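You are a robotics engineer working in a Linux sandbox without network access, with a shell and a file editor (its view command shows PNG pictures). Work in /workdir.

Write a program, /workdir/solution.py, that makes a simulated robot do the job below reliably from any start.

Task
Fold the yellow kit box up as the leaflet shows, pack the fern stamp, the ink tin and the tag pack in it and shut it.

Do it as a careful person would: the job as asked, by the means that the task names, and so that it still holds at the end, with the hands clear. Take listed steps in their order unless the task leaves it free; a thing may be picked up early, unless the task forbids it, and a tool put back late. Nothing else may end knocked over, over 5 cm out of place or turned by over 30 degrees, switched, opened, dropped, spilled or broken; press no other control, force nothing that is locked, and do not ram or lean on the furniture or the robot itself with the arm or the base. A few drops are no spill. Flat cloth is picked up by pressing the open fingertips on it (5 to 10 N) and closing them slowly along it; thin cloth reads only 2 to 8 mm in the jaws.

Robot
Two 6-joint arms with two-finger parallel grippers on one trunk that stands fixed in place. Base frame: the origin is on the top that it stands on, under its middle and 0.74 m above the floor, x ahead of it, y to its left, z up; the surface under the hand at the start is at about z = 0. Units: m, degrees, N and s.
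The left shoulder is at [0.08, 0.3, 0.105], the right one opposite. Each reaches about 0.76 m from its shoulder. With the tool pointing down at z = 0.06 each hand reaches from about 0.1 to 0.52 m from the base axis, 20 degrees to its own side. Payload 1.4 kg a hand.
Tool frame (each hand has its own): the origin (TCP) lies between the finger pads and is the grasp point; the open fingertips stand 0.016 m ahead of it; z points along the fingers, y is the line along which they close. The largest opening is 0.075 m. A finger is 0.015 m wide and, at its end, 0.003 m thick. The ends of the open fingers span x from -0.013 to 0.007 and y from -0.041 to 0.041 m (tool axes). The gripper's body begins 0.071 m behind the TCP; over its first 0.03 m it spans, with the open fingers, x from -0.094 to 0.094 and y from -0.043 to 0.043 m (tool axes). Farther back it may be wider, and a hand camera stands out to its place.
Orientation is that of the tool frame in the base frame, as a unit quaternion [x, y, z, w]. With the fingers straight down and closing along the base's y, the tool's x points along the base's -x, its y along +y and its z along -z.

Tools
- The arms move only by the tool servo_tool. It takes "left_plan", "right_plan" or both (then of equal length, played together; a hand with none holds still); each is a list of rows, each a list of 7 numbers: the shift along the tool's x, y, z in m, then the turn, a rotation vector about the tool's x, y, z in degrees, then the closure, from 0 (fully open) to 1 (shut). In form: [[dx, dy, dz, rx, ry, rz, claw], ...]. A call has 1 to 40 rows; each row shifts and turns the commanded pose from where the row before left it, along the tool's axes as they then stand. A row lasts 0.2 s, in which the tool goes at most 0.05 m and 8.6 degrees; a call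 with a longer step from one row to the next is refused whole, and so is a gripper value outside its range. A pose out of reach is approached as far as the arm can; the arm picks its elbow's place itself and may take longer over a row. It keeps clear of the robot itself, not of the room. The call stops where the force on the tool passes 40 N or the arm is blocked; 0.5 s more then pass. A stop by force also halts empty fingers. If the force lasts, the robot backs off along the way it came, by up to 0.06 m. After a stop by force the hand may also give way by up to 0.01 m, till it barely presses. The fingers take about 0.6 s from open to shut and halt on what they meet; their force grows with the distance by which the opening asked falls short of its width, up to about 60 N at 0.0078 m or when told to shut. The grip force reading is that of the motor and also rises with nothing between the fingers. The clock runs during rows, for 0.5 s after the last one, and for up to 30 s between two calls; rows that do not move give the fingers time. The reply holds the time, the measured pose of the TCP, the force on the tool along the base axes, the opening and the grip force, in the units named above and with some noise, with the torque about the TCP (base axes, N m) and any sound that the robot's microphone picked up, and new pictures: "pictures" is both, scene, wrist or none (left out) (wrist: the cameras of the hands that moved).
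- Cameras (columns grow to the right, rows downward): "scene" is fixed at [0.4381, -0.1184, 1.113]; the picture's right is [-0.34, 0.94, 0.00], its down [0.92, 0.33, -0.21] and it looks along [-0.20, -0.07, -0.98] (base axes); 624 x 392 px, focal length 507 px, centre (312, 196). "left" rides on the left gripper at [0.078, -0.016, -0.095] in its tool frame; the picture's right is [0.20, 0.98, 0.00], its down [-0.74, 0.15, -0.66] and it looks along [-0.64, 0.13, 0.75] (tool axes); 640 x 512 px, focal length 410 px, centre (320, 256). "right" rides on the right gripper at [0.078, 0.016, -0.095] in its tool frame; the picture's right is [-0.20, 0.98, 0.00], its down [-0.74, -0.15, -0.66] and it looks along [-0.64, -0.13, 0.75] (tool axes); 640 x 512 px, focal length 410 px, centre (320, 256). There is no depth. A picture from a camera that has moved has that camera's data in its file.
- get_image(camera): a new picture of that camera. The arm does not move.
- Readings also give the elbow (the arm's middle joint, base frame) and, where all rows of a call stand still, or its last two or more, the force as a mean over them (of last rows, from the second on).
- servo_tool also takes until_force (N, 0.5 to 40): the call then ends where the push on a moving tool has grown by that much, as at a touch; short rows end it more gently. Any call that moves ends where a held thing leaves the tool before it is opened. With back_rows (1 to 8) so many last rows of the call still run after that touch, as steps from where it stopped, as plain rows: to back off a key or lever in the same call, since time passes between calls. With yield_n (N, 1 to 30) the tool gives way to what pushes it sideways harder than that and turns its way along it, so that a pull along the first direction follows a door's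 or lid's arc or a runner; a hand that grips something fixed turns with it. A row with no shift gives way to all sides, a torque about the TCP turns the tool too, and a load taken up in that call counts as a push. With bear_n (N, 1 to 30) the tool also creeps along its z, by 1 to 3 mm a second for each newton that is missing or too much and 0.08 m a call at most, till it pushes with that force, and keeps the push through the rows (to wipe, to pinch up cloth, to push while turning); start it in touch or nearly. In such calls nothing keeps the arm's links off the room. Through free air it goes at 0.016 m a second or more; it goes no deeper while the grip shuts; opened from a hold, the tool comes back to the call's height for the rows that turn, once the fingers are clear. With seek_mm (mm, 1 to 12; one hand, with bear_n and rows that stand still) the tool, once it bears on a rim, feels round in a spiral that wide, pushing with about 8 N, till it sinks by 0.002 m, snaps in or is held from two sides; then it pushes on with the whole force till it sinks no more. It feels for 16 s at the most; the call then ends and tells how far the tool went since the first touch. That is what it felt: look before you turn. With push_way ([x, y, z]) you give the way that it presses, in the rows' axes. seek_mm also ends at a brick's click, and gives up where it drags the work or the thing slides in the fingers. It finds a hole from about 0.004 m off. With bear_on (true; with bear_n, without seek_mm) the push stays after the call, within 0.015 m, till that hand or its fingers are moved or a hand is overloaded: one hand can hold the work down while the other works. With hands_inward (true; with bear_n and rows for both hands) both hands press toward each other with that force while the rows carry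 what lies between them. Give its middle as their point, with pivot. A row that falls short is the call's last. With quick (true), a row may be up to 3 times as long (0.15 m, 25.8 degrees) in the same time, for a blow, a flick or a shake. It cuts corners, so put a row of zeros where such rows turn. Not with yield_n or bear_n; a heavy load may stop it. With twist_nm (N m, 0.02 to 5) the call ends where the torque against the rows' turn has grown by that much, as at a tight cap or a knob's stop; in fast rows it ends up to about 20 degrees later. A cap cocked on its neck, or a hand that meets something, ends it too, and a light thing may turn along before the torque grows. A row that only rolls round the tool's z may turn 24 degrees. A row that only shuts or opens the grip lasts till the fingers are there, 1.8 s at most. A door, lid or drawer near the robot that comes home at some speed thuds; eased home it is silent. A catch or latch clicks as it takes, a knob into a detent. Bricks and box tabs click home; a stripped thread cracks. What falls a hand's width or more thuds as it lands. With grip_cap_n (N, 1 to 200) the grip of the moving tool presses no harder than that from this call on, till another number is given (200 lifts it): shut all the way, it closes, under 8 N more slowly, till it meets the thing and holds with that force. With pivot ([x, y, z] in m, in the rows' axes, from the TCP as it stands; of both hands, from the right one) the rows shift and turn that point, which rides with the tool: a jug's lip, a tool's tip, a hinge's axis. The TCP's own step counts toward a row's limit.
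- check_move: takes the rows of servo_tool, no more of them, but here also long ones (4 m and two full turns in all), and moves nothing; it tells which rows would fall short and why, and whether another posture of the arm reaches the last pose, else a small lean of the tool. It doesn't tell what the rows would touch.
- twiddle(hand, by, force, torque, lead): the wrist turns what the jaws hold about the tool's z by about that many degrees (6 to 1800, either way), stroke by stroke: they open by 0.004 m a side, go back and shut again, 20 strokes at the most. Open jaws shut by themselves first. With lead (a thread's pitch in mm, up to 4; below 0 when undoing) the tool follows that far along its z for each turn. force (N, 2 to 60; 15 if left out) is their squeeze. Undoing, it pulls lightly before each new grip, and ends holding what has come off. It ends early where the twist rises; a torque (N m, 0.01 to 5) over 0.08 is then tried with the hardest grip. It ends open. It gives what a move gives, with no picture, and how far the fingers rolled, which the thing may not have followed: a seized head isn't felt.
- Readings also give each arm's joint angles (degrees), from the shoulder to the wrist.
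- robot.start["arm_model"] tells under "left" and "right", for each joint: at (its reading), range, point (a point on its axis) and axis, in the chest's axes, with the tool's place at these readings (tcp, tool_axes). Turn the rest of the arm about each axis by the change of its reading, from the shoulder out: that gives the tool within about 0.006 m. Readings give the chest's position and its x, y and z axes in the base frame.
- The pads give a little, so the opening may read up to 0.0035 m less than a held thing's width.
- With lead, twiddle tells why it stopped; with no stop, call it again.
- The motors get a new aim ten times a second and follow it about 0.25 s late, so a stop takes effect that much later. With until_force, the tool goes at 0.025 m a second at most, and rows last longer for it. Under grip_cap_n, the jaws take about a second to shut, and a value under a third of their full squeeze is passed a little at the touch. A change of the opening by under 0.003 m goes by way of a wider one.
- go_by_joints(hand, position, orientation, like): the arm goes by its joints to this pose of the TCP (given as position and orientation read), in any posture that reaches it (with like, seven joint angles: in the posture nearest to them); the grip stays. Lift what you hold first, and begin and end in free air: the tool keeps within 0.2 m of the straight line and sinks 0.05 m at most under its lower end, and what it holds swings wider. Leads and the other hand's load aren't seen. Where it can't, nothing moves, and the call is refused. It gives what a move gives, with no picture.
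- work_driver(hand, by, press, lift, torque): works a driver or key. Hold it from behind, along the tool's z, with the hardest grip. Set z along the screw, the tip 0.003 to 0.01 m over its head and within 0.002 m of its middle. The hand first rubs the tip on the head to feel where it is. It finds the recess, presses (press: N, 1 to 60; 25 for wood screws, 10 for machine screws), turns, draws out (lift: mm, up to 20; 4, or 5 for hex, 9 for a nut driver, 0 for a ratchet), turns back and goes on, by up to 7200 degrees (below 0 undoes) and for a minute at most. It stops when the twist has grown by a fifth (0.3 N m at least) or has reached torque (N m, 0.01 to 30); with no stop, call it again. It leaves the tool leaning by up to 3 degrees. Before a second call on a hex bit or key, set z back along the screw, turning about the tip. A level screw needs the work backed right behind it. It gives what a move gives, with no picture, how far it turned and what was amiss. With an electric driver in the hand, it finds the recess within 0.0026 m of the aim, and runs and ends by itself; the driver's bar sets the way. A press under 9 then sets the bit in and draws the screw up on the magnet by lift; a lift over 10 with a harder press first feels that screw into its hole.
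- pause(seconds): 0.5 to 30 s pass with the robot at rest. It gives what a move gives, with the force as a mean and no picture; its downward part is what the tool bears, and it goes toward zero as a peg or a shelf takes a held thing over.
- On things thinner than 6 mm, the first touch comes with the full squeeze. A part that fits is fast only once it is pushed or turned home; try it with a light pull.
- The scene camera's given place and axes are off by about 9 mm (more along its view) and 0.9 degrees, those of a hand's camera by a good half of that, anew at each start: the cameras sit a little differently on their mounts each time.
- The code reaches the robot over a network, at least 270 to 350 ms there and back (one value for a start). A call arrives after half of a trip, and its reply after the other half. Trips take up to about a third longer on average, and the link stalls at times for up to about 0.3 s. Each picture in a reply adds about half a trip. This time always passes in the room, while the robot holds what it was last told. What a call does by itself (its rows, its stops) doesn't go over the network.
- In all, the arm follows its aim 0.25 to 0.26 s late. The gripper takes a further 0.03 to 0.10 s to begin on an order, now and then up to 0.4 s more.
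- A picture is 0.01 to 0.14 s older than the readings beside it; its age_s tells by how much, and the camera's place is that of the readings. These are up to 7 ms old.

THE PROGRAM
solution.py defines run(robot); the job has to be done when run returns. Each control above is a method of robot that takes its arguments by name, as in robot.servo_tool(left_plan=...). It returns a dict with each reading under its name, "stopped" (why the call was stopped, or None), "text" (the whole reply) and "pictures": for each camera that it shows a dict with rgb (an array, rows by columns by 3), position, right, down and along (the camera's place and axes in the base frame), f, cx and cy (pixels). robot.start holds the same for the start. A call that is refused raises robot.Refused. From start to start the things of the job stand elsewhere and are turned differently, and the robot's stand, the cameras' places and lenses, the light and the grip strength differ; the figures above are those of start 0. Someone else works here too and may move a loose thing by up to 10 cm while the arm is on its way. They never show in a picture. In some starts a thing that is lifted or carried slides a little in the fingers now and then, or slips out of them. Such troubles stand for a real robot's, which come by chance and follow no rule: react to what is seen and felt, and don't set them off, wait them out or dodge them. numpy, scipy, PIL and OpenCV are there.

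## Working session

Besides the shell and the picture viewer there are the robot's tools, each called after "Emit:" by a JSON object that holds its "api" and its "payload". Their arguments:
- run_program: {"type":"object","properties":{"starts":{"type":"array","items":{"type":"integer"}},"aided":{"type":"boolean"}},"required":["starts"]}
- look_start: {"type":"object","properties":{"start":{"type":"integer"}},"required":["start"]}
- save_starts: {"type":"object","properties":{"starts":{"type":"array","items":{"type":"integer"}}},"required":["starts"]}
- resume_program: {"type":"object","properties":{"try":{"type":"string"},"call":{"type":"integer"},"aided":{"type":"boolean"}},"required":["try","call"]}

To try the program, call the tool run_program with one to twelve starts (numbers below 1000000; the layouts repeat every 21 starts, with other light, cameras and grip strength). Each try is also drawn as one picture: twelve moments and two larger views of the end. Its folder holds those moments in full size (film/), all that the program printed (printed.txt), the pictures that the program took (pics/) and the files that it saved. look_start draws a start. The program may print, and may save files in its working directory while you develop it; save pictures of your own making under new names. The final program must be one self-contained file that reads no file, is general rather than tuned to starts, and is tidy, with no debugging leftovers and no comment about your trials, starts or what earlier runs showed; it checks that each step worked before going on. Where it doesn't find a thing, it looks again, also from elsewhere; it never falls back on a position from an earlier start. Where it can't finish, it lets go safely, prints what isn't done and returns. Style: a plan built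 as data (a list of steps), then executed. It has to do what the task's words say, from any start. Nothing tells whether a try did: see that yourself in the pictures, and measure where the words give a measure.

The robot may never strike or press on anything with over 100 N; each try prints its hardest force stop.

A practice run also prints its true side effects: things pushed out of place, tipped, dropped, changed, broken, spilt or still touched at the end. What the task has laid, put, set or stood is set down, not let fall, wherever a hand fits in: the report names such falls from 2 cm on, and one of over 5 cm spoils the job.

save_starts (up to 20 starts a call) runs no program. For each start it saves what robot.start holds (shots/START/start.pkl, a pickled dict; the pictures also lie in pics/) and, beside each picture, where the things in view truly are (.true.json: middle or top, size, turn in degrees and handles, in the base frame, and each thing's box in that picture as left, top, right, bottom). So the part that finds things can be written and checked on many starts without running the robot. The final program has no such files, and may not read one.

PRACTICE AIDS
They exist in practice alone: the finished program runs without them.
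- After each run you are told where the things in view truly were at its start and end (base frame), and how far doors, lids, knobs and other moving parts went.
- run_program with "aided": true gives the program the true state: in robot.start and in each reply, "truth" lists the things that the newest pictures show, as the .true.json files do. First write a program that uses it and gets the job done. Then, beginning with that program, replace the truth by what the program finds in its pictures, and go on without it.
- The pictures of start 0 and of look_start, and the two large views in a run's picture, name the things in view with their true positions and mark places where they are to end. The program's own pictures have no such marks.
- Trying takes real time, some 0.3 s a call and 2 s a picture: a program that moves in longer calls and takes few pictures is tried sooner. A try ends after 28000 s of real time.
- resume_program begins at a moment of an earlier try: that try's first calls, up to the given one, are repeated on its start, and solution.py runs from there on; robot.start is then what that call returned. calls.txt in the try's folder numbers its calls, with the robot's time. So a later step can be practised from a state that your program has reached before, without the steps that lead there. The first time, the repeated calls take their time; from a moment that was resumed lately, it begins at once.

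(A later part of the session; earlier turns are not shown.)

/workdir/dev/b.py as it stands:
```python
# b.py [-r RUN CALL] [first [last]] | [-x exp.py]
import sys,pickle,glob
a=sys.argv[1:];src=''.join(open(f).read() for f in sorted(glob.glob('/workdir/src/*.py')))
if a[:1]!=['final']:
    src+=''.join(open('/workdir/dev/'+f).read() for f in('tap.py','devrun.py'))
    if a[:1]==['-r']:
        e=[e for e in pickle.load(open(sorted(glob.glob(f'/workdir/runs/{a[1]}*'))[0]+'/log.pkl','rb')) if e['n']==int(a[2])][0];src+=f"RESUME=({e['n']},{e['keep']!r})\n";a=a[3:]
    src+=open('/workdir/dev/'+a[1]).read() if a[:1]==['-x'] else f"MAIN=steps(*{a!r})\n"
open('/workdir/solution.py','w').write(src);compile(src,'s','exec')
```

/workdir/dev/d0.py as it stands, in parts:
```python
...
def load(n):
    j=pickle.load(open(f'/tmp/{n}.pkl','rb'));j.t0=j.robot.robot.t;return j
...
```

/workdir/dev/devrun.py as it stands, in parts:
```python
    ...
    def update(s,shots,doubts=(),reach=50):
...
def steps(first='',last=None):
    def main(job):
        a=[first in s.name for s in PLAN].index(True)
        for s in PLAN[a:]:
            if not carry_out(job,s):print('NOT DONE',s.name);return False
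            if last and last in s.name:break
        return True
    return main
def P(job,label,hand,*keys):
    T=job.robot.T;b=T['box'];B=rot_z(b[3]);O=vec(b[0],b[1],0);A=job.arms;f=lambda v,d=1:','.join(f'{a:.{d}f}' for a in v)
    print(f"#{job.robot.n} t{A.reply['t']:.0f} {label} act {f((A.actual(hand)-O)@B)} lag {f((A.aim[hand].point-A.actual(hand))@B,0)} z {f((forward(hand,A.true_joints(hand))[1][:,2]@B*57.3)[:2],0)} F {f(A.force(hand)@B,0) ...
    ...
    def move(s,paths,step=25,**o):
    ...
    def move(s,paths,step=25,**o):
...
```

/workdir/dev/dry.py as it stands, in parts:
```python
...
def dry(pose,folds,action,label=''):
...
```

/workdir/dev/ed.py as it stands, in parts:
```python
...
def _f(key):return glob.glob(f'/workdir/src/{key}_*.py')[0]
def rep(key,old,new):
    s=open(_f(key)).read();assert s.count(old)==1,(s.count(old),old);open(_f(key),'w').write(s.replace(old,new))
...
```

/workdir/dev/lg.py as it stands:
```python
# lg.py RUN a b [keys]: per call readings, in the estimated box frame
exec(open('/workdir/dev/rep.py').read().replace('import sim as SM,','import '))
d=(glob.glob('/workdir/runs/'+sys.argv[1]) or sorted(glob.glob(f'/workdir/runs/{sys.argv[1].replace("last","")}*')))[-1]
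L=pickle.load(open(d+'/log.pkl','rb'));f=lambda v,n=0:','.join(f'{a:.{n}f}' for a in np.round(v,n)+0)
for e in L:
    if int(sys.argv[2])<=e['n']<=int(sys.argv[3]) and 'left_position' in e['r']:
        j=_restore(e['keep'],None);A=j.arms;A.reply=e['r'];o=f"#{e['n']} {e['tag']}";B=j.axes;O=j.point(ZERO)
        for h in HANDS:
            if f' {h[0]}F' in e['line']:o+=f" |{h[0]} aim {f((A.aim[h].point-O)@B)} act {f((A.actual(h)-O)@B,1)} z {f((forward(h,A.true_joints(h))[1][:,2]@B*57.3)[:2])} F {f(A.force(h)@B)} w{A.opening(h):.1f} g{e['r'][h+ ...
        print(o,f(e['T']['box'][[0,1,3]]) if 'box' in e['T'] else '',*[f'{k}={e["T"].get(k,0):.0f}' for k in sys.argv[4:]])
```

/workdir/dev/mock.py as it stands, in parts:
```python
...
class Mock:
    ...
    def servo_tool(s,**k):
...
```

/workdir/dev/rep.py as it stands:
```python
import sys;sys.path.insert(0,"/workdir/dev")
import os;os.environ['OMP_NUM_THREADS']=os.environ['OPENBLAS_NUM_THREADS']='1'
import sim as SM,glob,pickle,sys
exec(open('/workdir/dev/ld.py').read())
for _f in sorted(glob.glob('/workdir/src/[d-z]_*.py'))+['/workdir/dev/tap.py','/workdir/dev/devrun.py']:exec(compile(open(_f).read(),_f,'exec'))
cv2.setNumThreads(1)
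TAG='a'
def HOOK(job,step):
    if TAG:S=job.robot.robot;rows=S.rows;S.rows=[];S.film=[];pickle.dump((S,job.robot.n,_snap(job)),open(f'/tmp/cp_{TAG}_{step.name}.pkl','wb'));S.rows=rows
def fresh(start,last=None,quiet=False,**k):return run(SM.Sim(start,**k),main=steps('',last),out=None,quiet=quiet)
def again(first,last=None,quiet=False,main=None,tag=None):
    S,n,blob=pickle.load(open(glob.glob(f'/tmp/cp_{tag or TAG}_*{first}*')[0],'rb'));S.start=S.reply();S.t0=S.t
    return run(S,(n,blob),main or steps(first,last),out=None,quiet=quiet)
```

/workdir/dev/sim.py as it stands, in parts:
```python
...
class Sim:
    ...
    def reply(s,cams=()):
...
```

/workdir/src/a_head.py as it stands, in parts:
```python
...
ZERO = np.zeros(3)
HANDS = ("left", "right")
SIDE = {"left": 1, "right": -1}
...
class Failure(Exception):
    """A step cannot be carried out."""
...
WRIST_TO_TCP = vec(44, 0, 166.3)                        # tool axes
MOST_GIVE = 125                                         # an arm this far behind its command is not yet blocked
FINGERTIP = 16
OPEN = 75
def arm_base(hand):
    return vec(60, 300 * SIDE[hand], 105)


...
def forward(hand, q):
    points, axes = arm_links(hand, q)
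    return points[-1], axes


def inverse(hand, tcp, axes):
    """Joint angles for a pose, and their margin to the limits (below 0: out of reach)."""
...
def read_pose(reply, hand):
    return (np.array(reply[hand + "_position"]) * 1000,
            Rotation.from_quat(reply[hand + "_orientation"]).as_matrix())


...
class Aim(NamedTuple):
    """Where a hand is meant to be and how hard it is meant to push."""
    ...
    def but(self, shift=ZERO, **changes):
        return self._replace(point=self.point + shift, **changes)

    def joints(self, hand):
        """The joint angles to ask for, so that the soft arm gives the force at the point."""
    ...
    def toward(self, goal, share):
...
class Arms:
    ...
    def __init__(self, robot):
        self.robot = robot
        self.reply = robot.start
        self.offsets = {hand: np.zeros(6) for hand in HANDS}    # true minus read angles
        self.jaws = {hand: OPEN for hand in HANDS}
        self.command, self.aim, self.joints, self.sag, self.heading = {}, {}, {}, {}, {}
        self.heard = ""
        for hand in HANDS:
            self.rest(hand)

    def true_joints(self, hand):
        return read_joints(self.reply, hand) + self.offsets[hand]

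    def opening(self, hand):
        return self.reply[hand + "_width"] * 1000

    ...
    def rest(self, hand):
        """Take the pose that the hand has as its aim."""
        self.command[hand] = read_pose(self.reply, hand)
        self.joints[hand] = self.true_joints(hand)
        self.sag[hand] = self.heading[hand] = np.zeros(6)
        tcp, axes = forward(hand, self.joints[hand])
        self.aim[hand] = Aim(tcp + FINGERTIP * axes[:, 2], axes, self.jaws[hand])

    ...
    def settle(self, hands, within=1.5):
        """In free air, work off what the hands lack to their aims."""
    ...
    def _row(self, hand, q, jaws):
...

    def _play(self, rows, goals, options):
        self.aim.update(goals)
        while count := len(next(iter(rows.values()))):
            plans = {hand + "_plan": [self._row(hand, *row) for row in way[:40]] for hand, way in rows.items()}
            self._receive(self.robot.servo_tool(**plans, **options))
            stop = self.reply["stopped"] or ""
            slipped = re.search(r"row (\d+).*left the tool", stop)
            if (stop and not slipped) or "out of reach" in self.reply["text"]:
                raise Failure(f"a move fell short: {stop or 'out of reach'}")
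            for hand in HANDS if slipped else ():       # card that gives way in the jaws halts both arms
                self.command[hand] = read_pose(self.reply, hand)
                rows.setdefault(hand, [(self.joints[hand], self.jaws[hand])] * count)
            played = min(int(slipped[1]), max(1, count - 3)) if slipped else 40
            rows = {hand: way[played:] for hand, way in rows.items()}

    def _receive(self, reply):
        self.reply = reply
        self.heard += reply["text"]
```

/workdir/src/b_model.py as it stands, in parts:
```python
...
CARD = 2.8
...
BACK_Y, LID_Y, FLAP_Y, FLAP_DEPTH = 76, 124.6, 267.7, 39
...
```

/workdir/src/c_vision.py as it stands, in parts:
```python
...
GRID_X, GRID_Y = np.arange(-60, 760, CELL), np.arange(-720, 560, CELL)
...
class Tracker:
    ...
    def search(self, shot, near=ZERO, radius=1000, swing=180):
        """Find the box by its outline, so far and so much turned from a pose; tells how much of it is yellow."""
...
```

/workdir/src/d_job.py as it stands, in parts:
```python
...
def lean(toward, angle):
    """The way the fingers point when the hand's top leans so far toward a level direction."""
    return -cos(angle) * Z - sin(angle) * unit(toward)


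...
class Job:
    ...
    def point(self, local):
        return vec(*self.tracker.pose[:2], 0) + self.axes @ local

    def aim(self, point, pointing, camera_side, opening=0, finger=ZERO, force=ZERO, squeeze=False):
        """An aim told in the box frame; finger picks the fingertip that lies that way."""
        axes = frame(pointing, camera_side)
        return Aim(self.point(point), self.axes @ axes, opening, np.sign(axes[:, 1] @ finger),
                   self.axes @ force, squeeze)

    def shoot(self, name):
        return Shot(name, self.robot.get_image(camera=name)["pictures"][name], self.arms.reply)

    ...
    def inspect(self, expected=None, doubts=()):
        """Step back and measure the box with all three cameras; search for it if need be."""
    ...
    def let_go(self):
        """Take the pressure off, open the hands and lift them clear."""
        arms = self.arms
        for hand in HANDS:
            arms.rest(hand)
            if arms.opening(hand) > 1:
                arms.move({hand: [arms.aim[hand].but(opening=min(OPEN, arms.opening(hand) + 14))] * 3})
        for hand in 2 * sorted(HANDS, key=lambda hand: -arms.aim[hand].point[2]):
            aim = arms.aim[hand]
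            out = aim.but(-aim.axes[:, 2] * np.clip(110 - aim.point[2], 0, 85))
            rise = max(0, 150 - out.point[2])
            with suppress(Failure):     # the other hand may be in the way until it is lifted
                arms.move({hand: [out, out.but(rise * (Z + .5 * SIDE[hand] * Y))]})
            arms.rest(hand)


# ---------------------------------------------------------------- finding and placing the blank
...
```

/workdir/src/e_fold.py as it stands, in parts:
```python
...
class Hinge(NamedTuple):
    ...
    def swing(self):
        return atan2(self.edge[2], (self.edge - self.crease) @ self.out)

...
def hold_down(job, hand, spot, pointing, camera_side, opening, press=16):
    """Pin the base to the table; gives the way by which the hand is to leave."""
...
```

View /workdir/v/m.png

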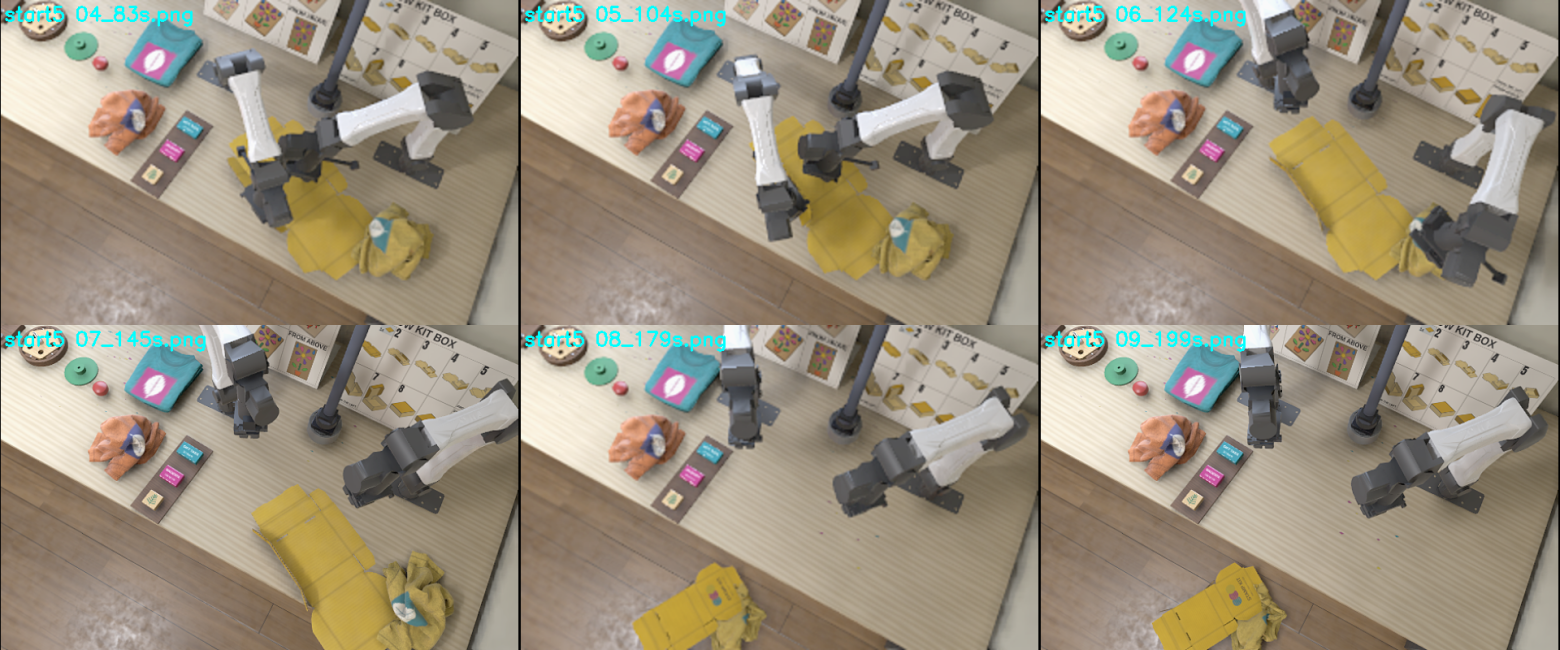

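```bash
cd /workdir; sed -n 1,150p src/e_fold.py; cat dev/dry.py; python3 dev/lg.py 071_start1 34 44 RS
```

```text
# ---------------------------------------------------------------- folding

RUB = 7     # the thrust with which an edge is rubbed up


class Hinge(NamedTuple):
    """A panel that lies flat on the table, and the closed hand that is to fold it up."""
    job: Job
    hand: str
    panels: tuple           # those that bend, the outermost last
    crease: np.ndarray
    out: np.ndarray         # from the crease to the free edge
    depth: float
    camera_side: np.ndarray
    aside: float = 0        # the hand leans toward its camera's side
    slant: float = 28       # and at most so far outward

    @property
    def edge(self):
        axes, shift = panel_frames(self.job.folds)[self.panels[-1]]
        return axes @ (self.crease + self.depth * self.out) + shift - CARD / 2 * Z

    @property
    def swing(self):
        return atan2(self.edge[2], (self.edge - self.crease) @ self.out)

    def at(self, swing, gap=2, slant=0, below=0, push=0, thrust=0):
        """An aim by the free edge as it stands at that swing; push acts across the panel, thrust along it."""
        along, normal = cos(swing) * self.out + sin(swing) * Z, cos(swing) * Z - sin(swing) * self.out
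        pointing = cos(self.aside) * lean(self.out, min(slant, self.slant)) - sin(self.aside) * self.camera_side
        return self.job.aim(self.crease + (self.depth + gap) * along - below * Z, pointing,
                            self.camera_side, force=push * normal - thrust * along)

    def rub_up(self, swing, slant):
        """Set the fingertips on the table against the cut edge and take it up with them."""
        meet = [self.at(0, 9, -2, below) for below in (-6, -3, -1)]
        meet += [self.at(0, 8, -2, 1, -1), self.at(0, 1, -2, 2, -3, RUB), self.at(0, 1, -2, 2, -2, RUB),
                 self.at(0, 1, -2, 1, 0, RUB)]
        self.job.arms.move({self.hand: meet + [
            self.at(a, 1, slant * min(1, a / 9), 0, min(2.5, a / 12), RUB)
            for a in np.linspace(0, swing, 4 + int(swing / 10))[1:]]}, step=9)

    def lift_edge(self, enough):
        """Each lift leaves the edge a little higher, and so gives the next one more hold."""
        job, arms, hand = self.job, self.job.arms, self.hand
        arms.swing({hand: self.at(0, 10, below=-70)})
        for lifts in range(7):
            job.glance(hand, self.panels if lifts else ())
            arms.move({hand: self.at(0, 10, below=-10)})
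            arms.settle([hand], 2.5)
            if self.swing >= enough:
                return
            if self.swing < 3:
                self.rub_up(8, -5)
                arms.move({hand: [self.at(8, 1, -5, thrust=RUB)] * 3 + [self.at(6, 3, -5), self.at(4, 12, -2, -4)]})
            swing = 45 - self.swing / 2
            self.rub_up(swing, -9)
            arms.wait(2.5)
            arms.move({hand: [self.at(swing, 3, -9), self.at(swing, 16), self.at(0, 10, below=-70)]}, step=18)
        raise Failure("the edge slips off the fingers")

    def fold(self, angle, press):
        """Take the edge up, push the panel over, and press it there to set."""
        def on_way(swing, share=1, rise=0):
            over = np.interp(swing, (60, 110), (0, 1))
            push = min(press, np.interp(swing, (0, 60, 100, 137, 160), (1.5, 3, 4.4, 7, 20)))
            return self.at(swing, 2 - 15 * over, np.interp(swing, (10, 70), (8, 28)),
                           (8 - rise) * (1 - over) + 4 * over * cos(swing), share * push, 3 * (1 - over))

        job, arms, hand = self.job, self.job.arms, self.hand
        self.lift_edge(15)
        start = np.clip(self.swing - 4, 12, 55)
        arms.move({hand: [on_way(start, 0).but(job.axes @ self.out * 16, force=ZERO), on_way(start, 0)]
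                   + [on_way(a) for a in np.linspace(start, 55, 4)]}, step=8)
        lag = np.clip(arms.aim[hand].point[2] - arms.actual(hand)[2], -3, 10)
        arms.move({hand: [on_way(a, rise=lag) for a in np.linspace(55, min(angle, 125), 7)]}, step=8)
        if (arms.actual(hand) - arms.aim[hand].point) @ job.axes @ self.out > 18:
            raise Failure("the panel does not go over")
        if angle > 135:
            arms.move({hand: [on_way(a) for a in np.linspace(135, angle, 3)]}, step=9)
        arms.wait(5)
        arms.move({hand: [on_way(a, max(0, a - 95) / (angle - 85)) for a in np.linspace(angle - 15, 85, 4)]
                   + [self.at(50, -6, 28), self.at(55, 45, 20)]}, step=14)


def hold_down(job, hand, spot, pointing, camera_side, opening, press=16):
    """Pin the base to the table; gives the way by which the hand is to leave."""
    def above(height, force=0):
        point = vec(*spot, CARD + min(height, 20)) - pointing * max(0, height - 20)
        return job.aim(point, pointing, camera_side, opening, force=-force * Z)

    job.arms.swing({hand: above(90)})
    job.glance(hand)
    job.arms.move({hand: above(12)})
    job.arms.settle([hand], 2.5)
    give = np.linalg.norm(forward(hand, above(0, press).joints(hand))[0] - above(0).tcp)
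    job.arms.move({hand: [above(4), above(-2), above(0, press * min(1, MOST_GIVE / give))]})
    return {hand: [above(0), above(20), above(90)]}


def hold_from_afar(job, hand):
    """Pin the base with a hand that leans toward its shoulder, clear of the other arm."""
    spot = vec(-34, 48, 0)
    home = job.axes.T @ (arm_base(hand) - job.point(spot)) * (1, 1, 0)
    slant = np.interp(np.linalg.norm(home), (300, 460), (15, 43))
    return hold_down(job, hand, spot[:2], lean(home - 200 * X * (slant < 25), slant), rot_z(-20) @ home, 0, 22)


def hold_from_side(job, hand, y=0):
    out = SIGN[hand] * X
    return hold_down(job, hand, (26 * SIGN[hand], y), lean(out, 27), .2 * out - Y, 0, 22)


def fold_side(job, attempt, side, hold):
    helper, name, out = OTHER[side], side + " side", SIGN[side] * X
    hinge = Hinge(job, side, (name,), SIDE_X * out, out, SIDE_DEPTH, -Y)
    job.arms.swing({side: hinge.at(0, 15, below=-75)})
    away = hold(job, helper)
    again = attempt * (job.folds[name] > 60)
    hinge.fold(156 + 3 * again, 16.5 + 1.5 * again)
    job.arms.move(away)
    job.stand_back([helper])
    ears = side + " front ear", side + " back ear"      # the pressing spreads them
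    job.inspect({name: 90, **dict.fromkeys(ears, -25)},
                [sweep(name, range(0, 112, 4)), [dict.fromkeys(ears, angle) for angle in range(-60, 5, 4)]])


def fold_ear(job, attempt, name):
    """Lead an ear round with the closed fingers, low and far from its crease so that its wall does not give."""
    side = name.split()[0]
    arms, out, end = job.arms, SIGN[side] * X, np.sign(PANELS[name].crease[1]) * Y

    def on_arc(swing, height=14, push=0):
        along, normal = cos(swing) * end - sin(swing) * out, -sin(swing) * end - cos(swing) * out
        point = (SIDE_X + 2) * out + EAR_Y * end + (42 - end[1]) * along - 6 * normal + height * Z
        return job.aim(point, lean(out, np.interp(swing, (0, 90, 140), (35, 15, 2))),
                       out - np.interp(swing, (0, 90), (2, 1.4)) * end, force=push * normal)

    away = hold_down(job, OTHER[side], (-55 * out - 24 * end)[:2], lean(.3 * end - out, 20), .8 * end - out, 0, 20)
    start = job.folds[name] - 30
    arms.swing({side: on_arc(start, 150)})
    arms.move({side: on_arc(start, 85)})
    job.glance(side)
    arms.move({side: on_arc(start)})
    arms.settle([side], 3)
    swings = np.r_[start, np.arange(start + 24, 70, 4), np.linspace(max(70, start), 148 + 4 * attempt, 7)]
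    arms.move({side: [on_arc(a, push=np.interp(a, (0, 90), (0, 1.2))) for a in swings]}, step=8)
    arms.wait(4)
    arms.move({side: [on_arc(125), on_arc(95), on_arc(65), on_arc(60, 75), on_arc(0, 150)]}, step=18)
# kinematic dry run: dry(pose,folds,fn)
exec(open('/workdir/dev/cl.py').read())
def dry(pose,folds,action,label=''):
    job=Job(S);A=job.arms;T=job.tracker;T.expect_pose(1,vec(*pose));T.expect_folds(folds);W={};job.room_to_left=400
    job.glance=lambda *a,**k:None;A.settle=lambda *a,**k:None;A.wait=lambda s:None;A.actual=lambda h:A.aim[h].point;A.opening=lambda h:3
    def insp(expected=None,doubts=(),**k):job.stand_back();T.expect_folds(expected or {})
    job.inspect=insp
    def play(rows,goals,options):
        tag=[f.function for f in inspect.stack(0)[1:] if f.function not in('move','swing')][0];A.aim.update(goals)
        def note(k,v,lim,txt=''):
            if v<min(lim,W.get((tag,k),(999,))[0]):W[tag,k]=(round(v),txt)
        for h,g in goals.items():note('lean'+h[0],-np.linalg.norm(rotvec_of(forward(h,g.but(force=ZERO).joints(h))[1].T@g.axes)),-2)
        n=max(map(len,rows.values()))
        for i in sorted({*range(n-1,-1,-max(2,n//6))}):
            for h in HANDS:
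                if h in rows:A.joints[h]=rows[h][i][0];A.jaws[h]=rows[h][i][1]
                q=A.aim[h].but(force=ZERO).joints(h) if np.linalg.norm(A.aim[h].force)>4 else A.joints[h]
                S.d.qpos[S.qa[h]]=np.radians(q-SM.Q0);S.d.qpos[S.fa[h]]=A.jaws[h]/2000
                p,R=forward(h,q);c=p+R@(98,-16*SIDE[h],-105)
                if c[2]<220:note('cam'+h[0],np.linalg.norm((c-arm_base(h))[:2]),112)
            mujoco.mj_kinematics(S.m,S.d);d=dist(G['l'],G['r']);note('arms',d[0],42,d[1]+'-'+d[2]);d=dist(G['l']+G['r'],G['m']);note('mast',d[0],42,d[1])
    for h in HANDS:A.aim[h]=job.watch(h);A.joints[h]=A.aim[h].joints(h)
    A._play=play
    try:action(job)
    except Failure as e:print('FAIL',e)
    print(label,pose,'; '.join(f'{a} {b} {v[0]} {v[1]}' for (a,b),v in W.items()))
#34 lift_edge |r aim 145,0,70 act 144.0,0.0,69.2 z 0,0 F -3,-1,0 w0.0 g43 241,-122,-1 RS=16
#36 lift_edge |r aim 145,0,10 act 142.9,0.4,9.3 z 0,0 F 0,0,0 w0.0 g44 241,-122,-1 RS=16
#37 fold |r aim 115,0,33 act 123.1,2.6,23.1 z -16,3 F 5,1,-1 w0.0 g44 241,-122,-1 RS=36
#38 fold |r aim 67,0,31 act 121.0,3.1,25.6 z -13,3 F 11,-4,6 w0.0 g43 241,-122,-1 RS=36
#39 let_go |r aim 140,-23,150 act 121.2,3.1,25.5 z -13,3 F 11,-4,6 w0.0 g44 241,-122,-1 RS=36
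#40 let_go |l aim -57,135,150 act -70.0,166.6,100.1 z 3,-9 F -1,1,0 w0.0 g44 188,-75,-14 RS=21
#41 let_go |r aim 140,-23,150 act 56.3,6.7,24.9 z -26,3 F 1,0,0 w0.0 g44 188,-75,-14 RS=21
#42 let_go |l aim -71,188,150 act -68.5,188.0,154.0 z 3,-9 F 0,0,-1 w0.0 g44 188,-75,-14 RS=21
#43 stand_back |l aim -43,199,150 act -56.0,198.4,153.7 z 6,-9 F 1,0,0 w0.0 g44 |r aim -78,-141,150 act 4.7,-74.4,127.7 z -9,6 F 0,0,0 w0.0 g44 188,-75,-14 RS=21
#44 fold_side |r aim 150,0,75 act 6.9,-70.0,127.3 z -9,6 F 0,-1,0 w0.0 g44 188,-75,-14 RS=21
```

```bash
cd /workdir; cat > dev/tx.py <<'E'
import pickle,sys,glob
L=pickle.load(open(sorted(glob.glob(f'/workdir/runs/{sys.argv[1]}*'))[0]+'/log.pkl','rb'))
ns=[int(v) for v in sys.argv[2].split(',')] if len(sys.argv)>2 else None
for e in L:
    t=e['r'].get('text','')
    if (ns and e['n'] in ns) or (not ns and ('reach' in t or e['r'].get('stopped'))):print(e['n'],e['tag'],' | '.join(l for l in t.split('\n') if not l.startswith(('left_','right_','chest','t:')))[:520])
E
python3 dev/tx.py 071_start1/ ; python3 dev/tx.py 071_start0; python3 dev/tx.py 071_start16; sed -n 36,46p runs/071_start1/calls.txt | cut -c1-200
```

```text
110 fold_ear left hand out of reach, approached as far as the arm can: row 1 (row 1: the arm would meet the other arm; short by 0.004 m and 1.0 degrees) | left joints allow a turn about the tool's z of: [40.0, 0.0]
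288 roll_over right joints allow a turn about the tool's z of: [170.0, -70.0] | stopped in row 28 (right hand): the held thing left the tool; the commanded pose is now the measured one
330 hold_down left joints allow a turn about the tool's z of: [80.0, -160.0] | stops so far: 1 | stopped in row 8 (left hand): the arm was blocked (hand on something outside); the commanded pose is now the measured one
244 roll_over right joints allow a turn about the tool's z of: [170.0, -80.0] | stopped in row 28 (right hand): the held thing left the tool; the commanded pose is now the measured one
556 swing_wide right hand out of reach, approached as far as the arm can: row 3 (row 3: the arm would meet the robot's body; short by 0.005 m and 0.0 degrees) | right joints allow a turn about the tool's z of: [250.0, 0.0]
574 swing_wide right hand out of reach, approached as far as the arm can: row 3 (row 3: the arm would meet the robot's body; short by 0.009 m and 1.0 degrees) | right joints allow a turn about the tool's z of: [250.0, 0.0]
592 swing_wide right hand out of reach, approached as far as the arm can: row 3 (row 3: the arm would meet the robot's body; short by 0.009 m and 1.0 degrees) | right joints allow a turn about the tool's z of: [250.0, 0.0]
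36 73.0 s servo_tool
37 76.8 s servo_tool
38 80.3 s servo_tool
39 81.3 s servo_tool
40 83.7 s servo_tool
41 84.8 s servo_tool
42 86.2 s servo_tool
43 88.4 s servo_tool
44 89.4 s servo_tool
45 90.6 s servo_tool
46 92.1 s servo_toolTraceback (most recent call last):
  File "/workdir/dev/tx.py", line 2, in <module>
    L=pickle.load(open(sorted(glob.glob(f'/workdir/runs/{sys.argv[1]}*'))[0]+'/log.pkl','rb'))
                  ~~~~^^^^^^^^^^^^^^^^^^^^^^^^^^^^^^^^^^^^^^^^^^^^^^^^^^^^^^^^^^^^^^^^^^^^^^^
NotADirectoryError: [Errno 20] Not a directory: '/workdir/runs/071_start1/calls.txt/log.pkl'
```

```bash
cd /workdir; python3 dev/tx.py 071_start1 38,39,40,41,42,43,44,45,46,47; python3 dev/lg.py 071_start0 107 116;python3 dev/lg.py 071_start0 328 331
```

```text
38 fold right joints allow a turn about the tool's z of: [180.0, -60.0]
39 let_go right hand out of reach, approached as far as the arm can: row 1 (row 1: joint 4 at its end (1 is at the shoulder); short by 0.02 m and 0.0 degrees) | right joints allow a turn about the tool's z of: [180.0, -60.0]
40 let_go left joints allow a turn about the tool's z of: [100.0, -150.0]
41 let_go right hand out of reach, approached as far as the arm can: row 1 (row 1: joint 4 at its end (1 is at the shoulder); short by 0.019 m and 0.0 degrees) | right joints allow a turn about the tool's z of: [180.0, -60.0]
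42 let_go left joints allow a turn about the tool's z of: [90.0, -150.0]
43 stand_back right hand out of reach, approached as far as the arm can: row 7 (row 7: joint 4 at its end (1 is at the shoulder); short by 0.022 m and 6.0 degrees) | left joints allow a turn about the tool's z of: [120.0, -130.0] | right joints allow a turn about the tool's z of: [90.0, -20.0]
44 fold_side right hand out of reach, approached as far as the arm can: row 1 (row 1: joint 4 at its end (1 is at the shoulder); short by 0.017 m and 5.0 degrees) | right joints allow a turn about the tool's z of: [100.0, -30.0]
45 let_go left joints allow a turn about the tool's z of: [120.0, -130.0]
46 let_go right joints allow a turn about the tool's z of: [100.0, -30.0]
47 let_go left joints allow a turn about the tool's z of: [120.0, -130.0]
#108 fold_ear |l aim -129,-89,14 act -127.4,-89.1,12.9 z 33,0 F 0,1,2 w0.0 g44 328,-114,-90
#109 fold_ear |l aim -61,-40,14 act -53.9,-49.4,14.4 z 4,0 F -2,-1,-1 w0.0 g44 328,-114,-90
#110 fold_ear |l aim -61,-40,14 act -55.4,-46.7,14.3 z 4,0 F 1,-1,-1 w0.0 g44 328,-114,-90
#111 let_go |l aim -86,-47,150 act -85.3,-44.8,148.7 z 6,2 F 1,0,1 w0.0 g44 328,-114,-90
#112 let_go |r aim 114,11,150 act 119.0,-2.2,119.6 z -13,-2 F 0,-1,0 w0.0 g34 317,-126,-90
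#113 let_go |l aim -86,-45,150 act -86.0,-44.8,149.6 z 6,2 F 0,1,0 w0.0 g44 317,-126,-90
#114 let_go |r aim 134,-2,150 act 134.3,-1.3,151.2 z -13,-2 F 0,-1,0 w0.0 g34 317,-126,-90
#115 stand_back |l aim -200,-61,150 act -204.0,-59.1,153.1 z 8,10 F 0,0,0 w0.0 g45 |r aim 140,-100,150 act 142.3,-100.1,152.3 z -5,11 F 0,0,0 w0.0 g34 317,-126,-90
#116 inspect 317,-126,-90
#328 settle |l aim -33,162,15 act -33.3,161.0,8.9 z 32,14 F 0,1,0 w0.0 g44 205,-116,-89
#329 settle |l aim -33,162,15 act -33.3,162.0,11.9 z 33,14 F 0,0,0 w0.0 g45 205,-116,-89
#330 hold_down |l aim -33,162,3 act -27.8,165.2,10.5 z 35,15 F 0,0,0 w0.0 g44 207,-117,-90
#331 let_go |r aim 139,-33,154 act 139.5,-32.9,153.8 z -5,12 F 0,0,0 w0.0 g32 207,-117,-90
```

```bash
cd /workdir; cat dev/ed.py; grep -n "arms.rest\|\.rest(" src/*.py; python3 - <<'E'
import pickle,glob,re,collections
c=collections.Counter()
for d in sorted(glob.glob('/workdir/runs/0[3-7]*')):
    try:L=pickle.load(open(d+'/log.pkl','rb'))
    except Exception:continue
    for e in L:
        t=e['r'].get('text','') if isinstance(e,dict) and 'r' in e else ''
        for l in t.split('\n'):
            if 'out of reach' in l or 'stopped in' in l:c[re.sub(r'[\d.]+','N',l)]+=1
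for k,v in c.most_common():print(v,k[:260])
E
```

```text
# helpers for editing the sources
import re,glob
def _f(key):return glob.glob(f'/workdir/src/{key}_*.py')[0]
def rep(key,old,new):
    s=open(_f(key)).read();assert s.count(old)==1,(s.count(old),old);open(_f(key),'w').write(s.replace(old,new))
def fn(key,name,new):
    "replace a top-level def"
    s=open(_f(key)).read();m=re.search(rf'^def {name}\(.*?(?=^\S|\Z)',s[s.index(f'\ndef {name}(')+1:].replace(f'def {name}(',f'def {name}(',1),re.S|re.M);old=m.group(0)
    tail=old[len(old.rstrip('\n')):];open(_f(key),'w').write(s.replace(old,new.strip('\n')+tail if new.strip() else ''))
src/a_head.py:214:            self.rest(hand)
src/d_job.py:98:            arms.rest(hand)
src/d_job.py:107:            arms.rest(hand)
5 stopped in row N (left hand): the arm was blocked (hand on something outside); the commanded pose is now the measured one
4 right hand out of reach, approached as far as the arm can: row N (row N: joint N at its end (N is at the shoulder); short by N m and N degrees)
3 stopped in row N (right hand): the held thing left the tool; the commanded pose is now the measured one
3 right hand out of reach, approached as far as the arm can: row N (row N: the arm would meet the robot's body; short by N m and N degrees)
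2 stopped in row N (right hand): the force on the tool passed its limit at N N (the readings are from after the stop); the commanded pose is now the measured one
2 right hand out of reach, approached as far as the arm can: row N (row N: the arm would meet the other arm; short by N m and N degrees)
1 left hand out of reach, approached as far as the arm can: row N (row N: the arm would meet the other arm; short by N m and N degrees)
1 left hand out of reach, approached as far as the arm can: row N (row N: joint N at its end (N is at the shoulder); short by N m and N degrees)
```

```bash
cd /workdir; cat > /tmp/p.py <<'E'
exec(open('/workdir/dev/ed.py').read())
s=open(_f('a')).read()
a=s.index('    def _play(self');b=s.index('    def _receive(')
s=s[:a]+'''    def _play(self, rows, goals, options):
        self.aim.update(goals)
        while count := len(next(iter(rows.values()))):
            played = self._call({hand: way[:40] for hand, way in rows.items()}, options)
            if stop := self.reply["stopped"]:
                self.command = {hand: read_pose(self.reply, hand) for hand in HANDS}
                slipped = re.search(r"row (\\d+).*left the tool", stop)
                if not slipped:
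                    raise Failure(stop)
                played = min(int(slipped[1]), max(1, count - 3))
                for hand in HANDS:      # card that gives way in the jaws halts both arms
                    rows.setdefault(hand, [(self.joints[hand], self.jaws[hand])] * count)
            rows = {hand: way[played:] for hand, way in rows.items()}

    def _call(self, rows, options):
        """Play the rows up to the first that falls short; gives how many were played."""
        plans, commands = {}, {hand: [self.command[hand]] for hand in rows}
        for hand, way in rows.items():
            for row in way:
                plans.setdefault(hand + "_plan", []).append(self._row(hand, *row))
                commands[hand].append(self.command[hand])
        self._receive(self.robot.servo_tool(**plans, **options))
        short = re.search(r"(\\w+) hand out of reach.*row (\\d+).*short by ([\\d.]+) m and ([\\d.]+)", self.reply["text"])
        if not short:
            return 40
        hand, played, lack = short[1], int(short[2]), float(short[3]) * 1000
        self.command.update({hand: commands[hand][played] for hand in rows})
        before, asked = (Aim(tcp + FINGERTIP * axes[:, 2], axes) for tcp, axes in commands[hand][played - 1:played + 1])
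        reached = asked.toward(before, min(1, lack / max(1, np.linalg.norm(asked.tcp - before.tcp))))
        self.command[hand] = reached.tcp, reached.axes
        if lack > 10 or float(short[4]) > 5:
            raise Failure(f"the {hand} arm cannot go where it should")
        return played

'''+s[b:]
open(_f('a'),'w').write(s)
rep('a','''        self.command, self.aim, self.joints, self.sag, self.heading = {}, {}, {}, {}, {}
''','''        self.command = {hand: read_pose(self.reply, hand) for hand in HANDS}
        self.aim, self.joints, self.sag, self.heading = {}, {}, {}, {}
''')
rep('a','''        self.command[hand] = read_pose(self.reply, hand)
        self.joints[hand] = self.true_joints(hand)
        self.sag[hand] = self.heading[hand] = np.zeros(6)
        tcp, axes = forward(hand, self.joints[hand])
''','''        self.joints[hand] = inverse(hand, *self.command[hand])[0] + self.offsets[hand]
        self.sag[hand] = self.heading[hand] = np.zeros(6)
        tcp, axes = forward(hand, self.true_joints(hand))
''')
rep('d','''        for hand in HANDS:
            arms.rest(hand)
            if arms.opening(hand) > 1:
                arms.move({hand: [arms.aim[hand].but(opening=min(OPEN, arms.opening(hand) + 14))] * 3})
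''','''        for hand in sorted(HANDS, key=lambda hand: np.linalg.norm(arms.aim[hand].force)):
            arms.rest(hand)
            with suppress(Failure):
                arms.swing({hand: arms.aim[hand]})
                if 1 < arms.opening(hand) > arms.jaws[hand] + 1:
                    arms.move({hand: [arms.aim[hand].but(opening=min(OPEN, arms.opening(hand) + 14))] * 3})
''')
rep('d','''                arms.move({hand: [out, out.but(rise * (Z + .5 * SIDE[hand] * Y))]})
            arms.rest(hand)
''','''                arms.move({hand: [out, out.but(rise * (Z + .5 * SIDE[hand] * Y))]})
                arms.command[hand] = read_pose(arms.reply, hand)
            arms.rest(hand)
''')
rep('d','if 1 < arms.opening(hand) > arms.jaws[hand] + 1:','if arms.opening(hand) > arms.jaws[hand] + 1:')
rep('a','MOST_GIVE = 125 ','MOST_GIVE = 112 ')
E
python3 /tmp/p.py
cat > dev/e13.py <<'E'
def MAIN(job):
    steps('find','find')(job);A=job.arms;edge=FLAP_Y+FLAP_DEPTH
    rows, columns = np.nonzero(job.obstacles)
    x, y, _ = ((np.c_[GRID_X[rows], GRID_Y[columns], 0 * rows] - job.point(ZERO)) @ job.axes).T
    t=(np.abs(x)<100)&(y>FLAP_Y)&(y<edge+18);print('touch',t.sum(),x[t].min(initial=0),x[t].max(initial=0))
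    home=job.axes.T@(arm_base('right')-job.point(ZERO))*(1,1,0)
    away=hold_down(job,'right',(0,30),lean(-Y,20),-Y-.3*X,70,20)
    def at(x,y,z=CARD,f=0,l=20):return job.aim((x,y,z),lean(-Y,l),-X,0,force=-f*Z)
    job.robot.quiet=True
    for i,x0 in enumerate((50,0,-50)):
        (A.swing if i==0 else A.move)({'left':at(x0,235,90)});A.move({'left':at(x0,235,12)});A.settle(['left'],2.5);job.shoot('left')
        A.move({'left':[at(x0,235,1),at(x0,238,1,3)]},step=10)
        for y0 in (285,315,345,370):
            A.move({'left':at(x0,y0,1,3)},step=8)
            if y0 in(315,370):job.shoot('left')
            P(job,'','left','L','LF');print('    shirt',job.robot.T['t-shirt'][:3].round())
        A.move({'left':[at(x0,300,4,0),at(x0,270,30),at(x0,240,90)]},step=15);job.shoot('left');job.shoot('right');P(job,'','left','L','LF');print('    shirt',job.robot.T['t-shirt'][:3].round())
    A.move(away);job.inspect()
E
python3 dev/b.py -x e13.py
cat > /tmp/a5.py <<'E'
exec(open('/workdir/dev/dry.py').read())
def go(job):
    A=job.arms
    away=hold_down(job,'right',(0,30),lean(-Y,20),-Y-.3*X,70,20)
    def at(x,y,z=CARD,f=0,l=20):return job.aim((x,y,z),lean(-Y,l),-X,0,force=-f*Z)
    for i,x0 in enumerate((50,0,-50)):
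        (A.swing if i==0 else A.move)({'left':at(x0,235,90)});A.move({'left':at(x0,235,12)});A.move({'left':at(x0,370,1,3)});A.move({'left':at(x0,240,90)})
for p in((241,-120,-1),(260,2,-26),(202,-104,-2),(251,-153,10),(163,-112,-1)):dry(p,{},go)
E
python3 /tmp/a5.py
```

```text
 (241, -120, -1) hold_down camr 70 ; hold_down arms 40 lfingroot-rfingroot; go leanl -2 ; go arms 27 lwrist-rwrist
 (260, 2, -26) hold_down arms 41 lfingroot-rfingroot; go arms 17 lbody-rwrist
 (202, -104, -2) hold_down camr 62 ; hold_down arms 24 lfingroot-rwrist; go arms 20 lwrist-rwrist; go caml 88 
 (251, -153, 10) hold_down camr 104 ; go leanl -5 ; go arms 21 lwrist-rbody
 (163, -112, -1) hold_down camr 47 ; hold_down arms 41 lfingroot-rwrist; go camr 110 ; go arms 15 lwrist-rwrist; go caml 100 ; go mast 35 lcam
```

```bash
cd /workdir; sed -i "s/hold_down(job,'right',(0,30),lean(-Y,20),-Y-.3\*X,70,20)/(A.swing({'left':parked('left')}),hold_down(job,'right',(35,-20),lean(-Y,15),-Y+.9*X,70,20))[1]/; s/l=20):return job.aim((x,y,z),lean(-Y,l),-X,/l=15):return job.aim((x,y,z),lean(-Y,l),-X-.25*Y,/" dev/e13.py /tmp/a5.py; python3 /tmp/a5.py; python3 dev/b.py -x e13.py
```

```text
 (241, -120, -1) 
 (260, 2, -26) 
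 (202, -104, -2) hold_down camr 103 ; go caml 100 
 (251, -153, 10) hold_down leanr -2 
 (163, -112, -1) hold_down camr 90 ; go caml 112 ; go mast 30 lcam
```

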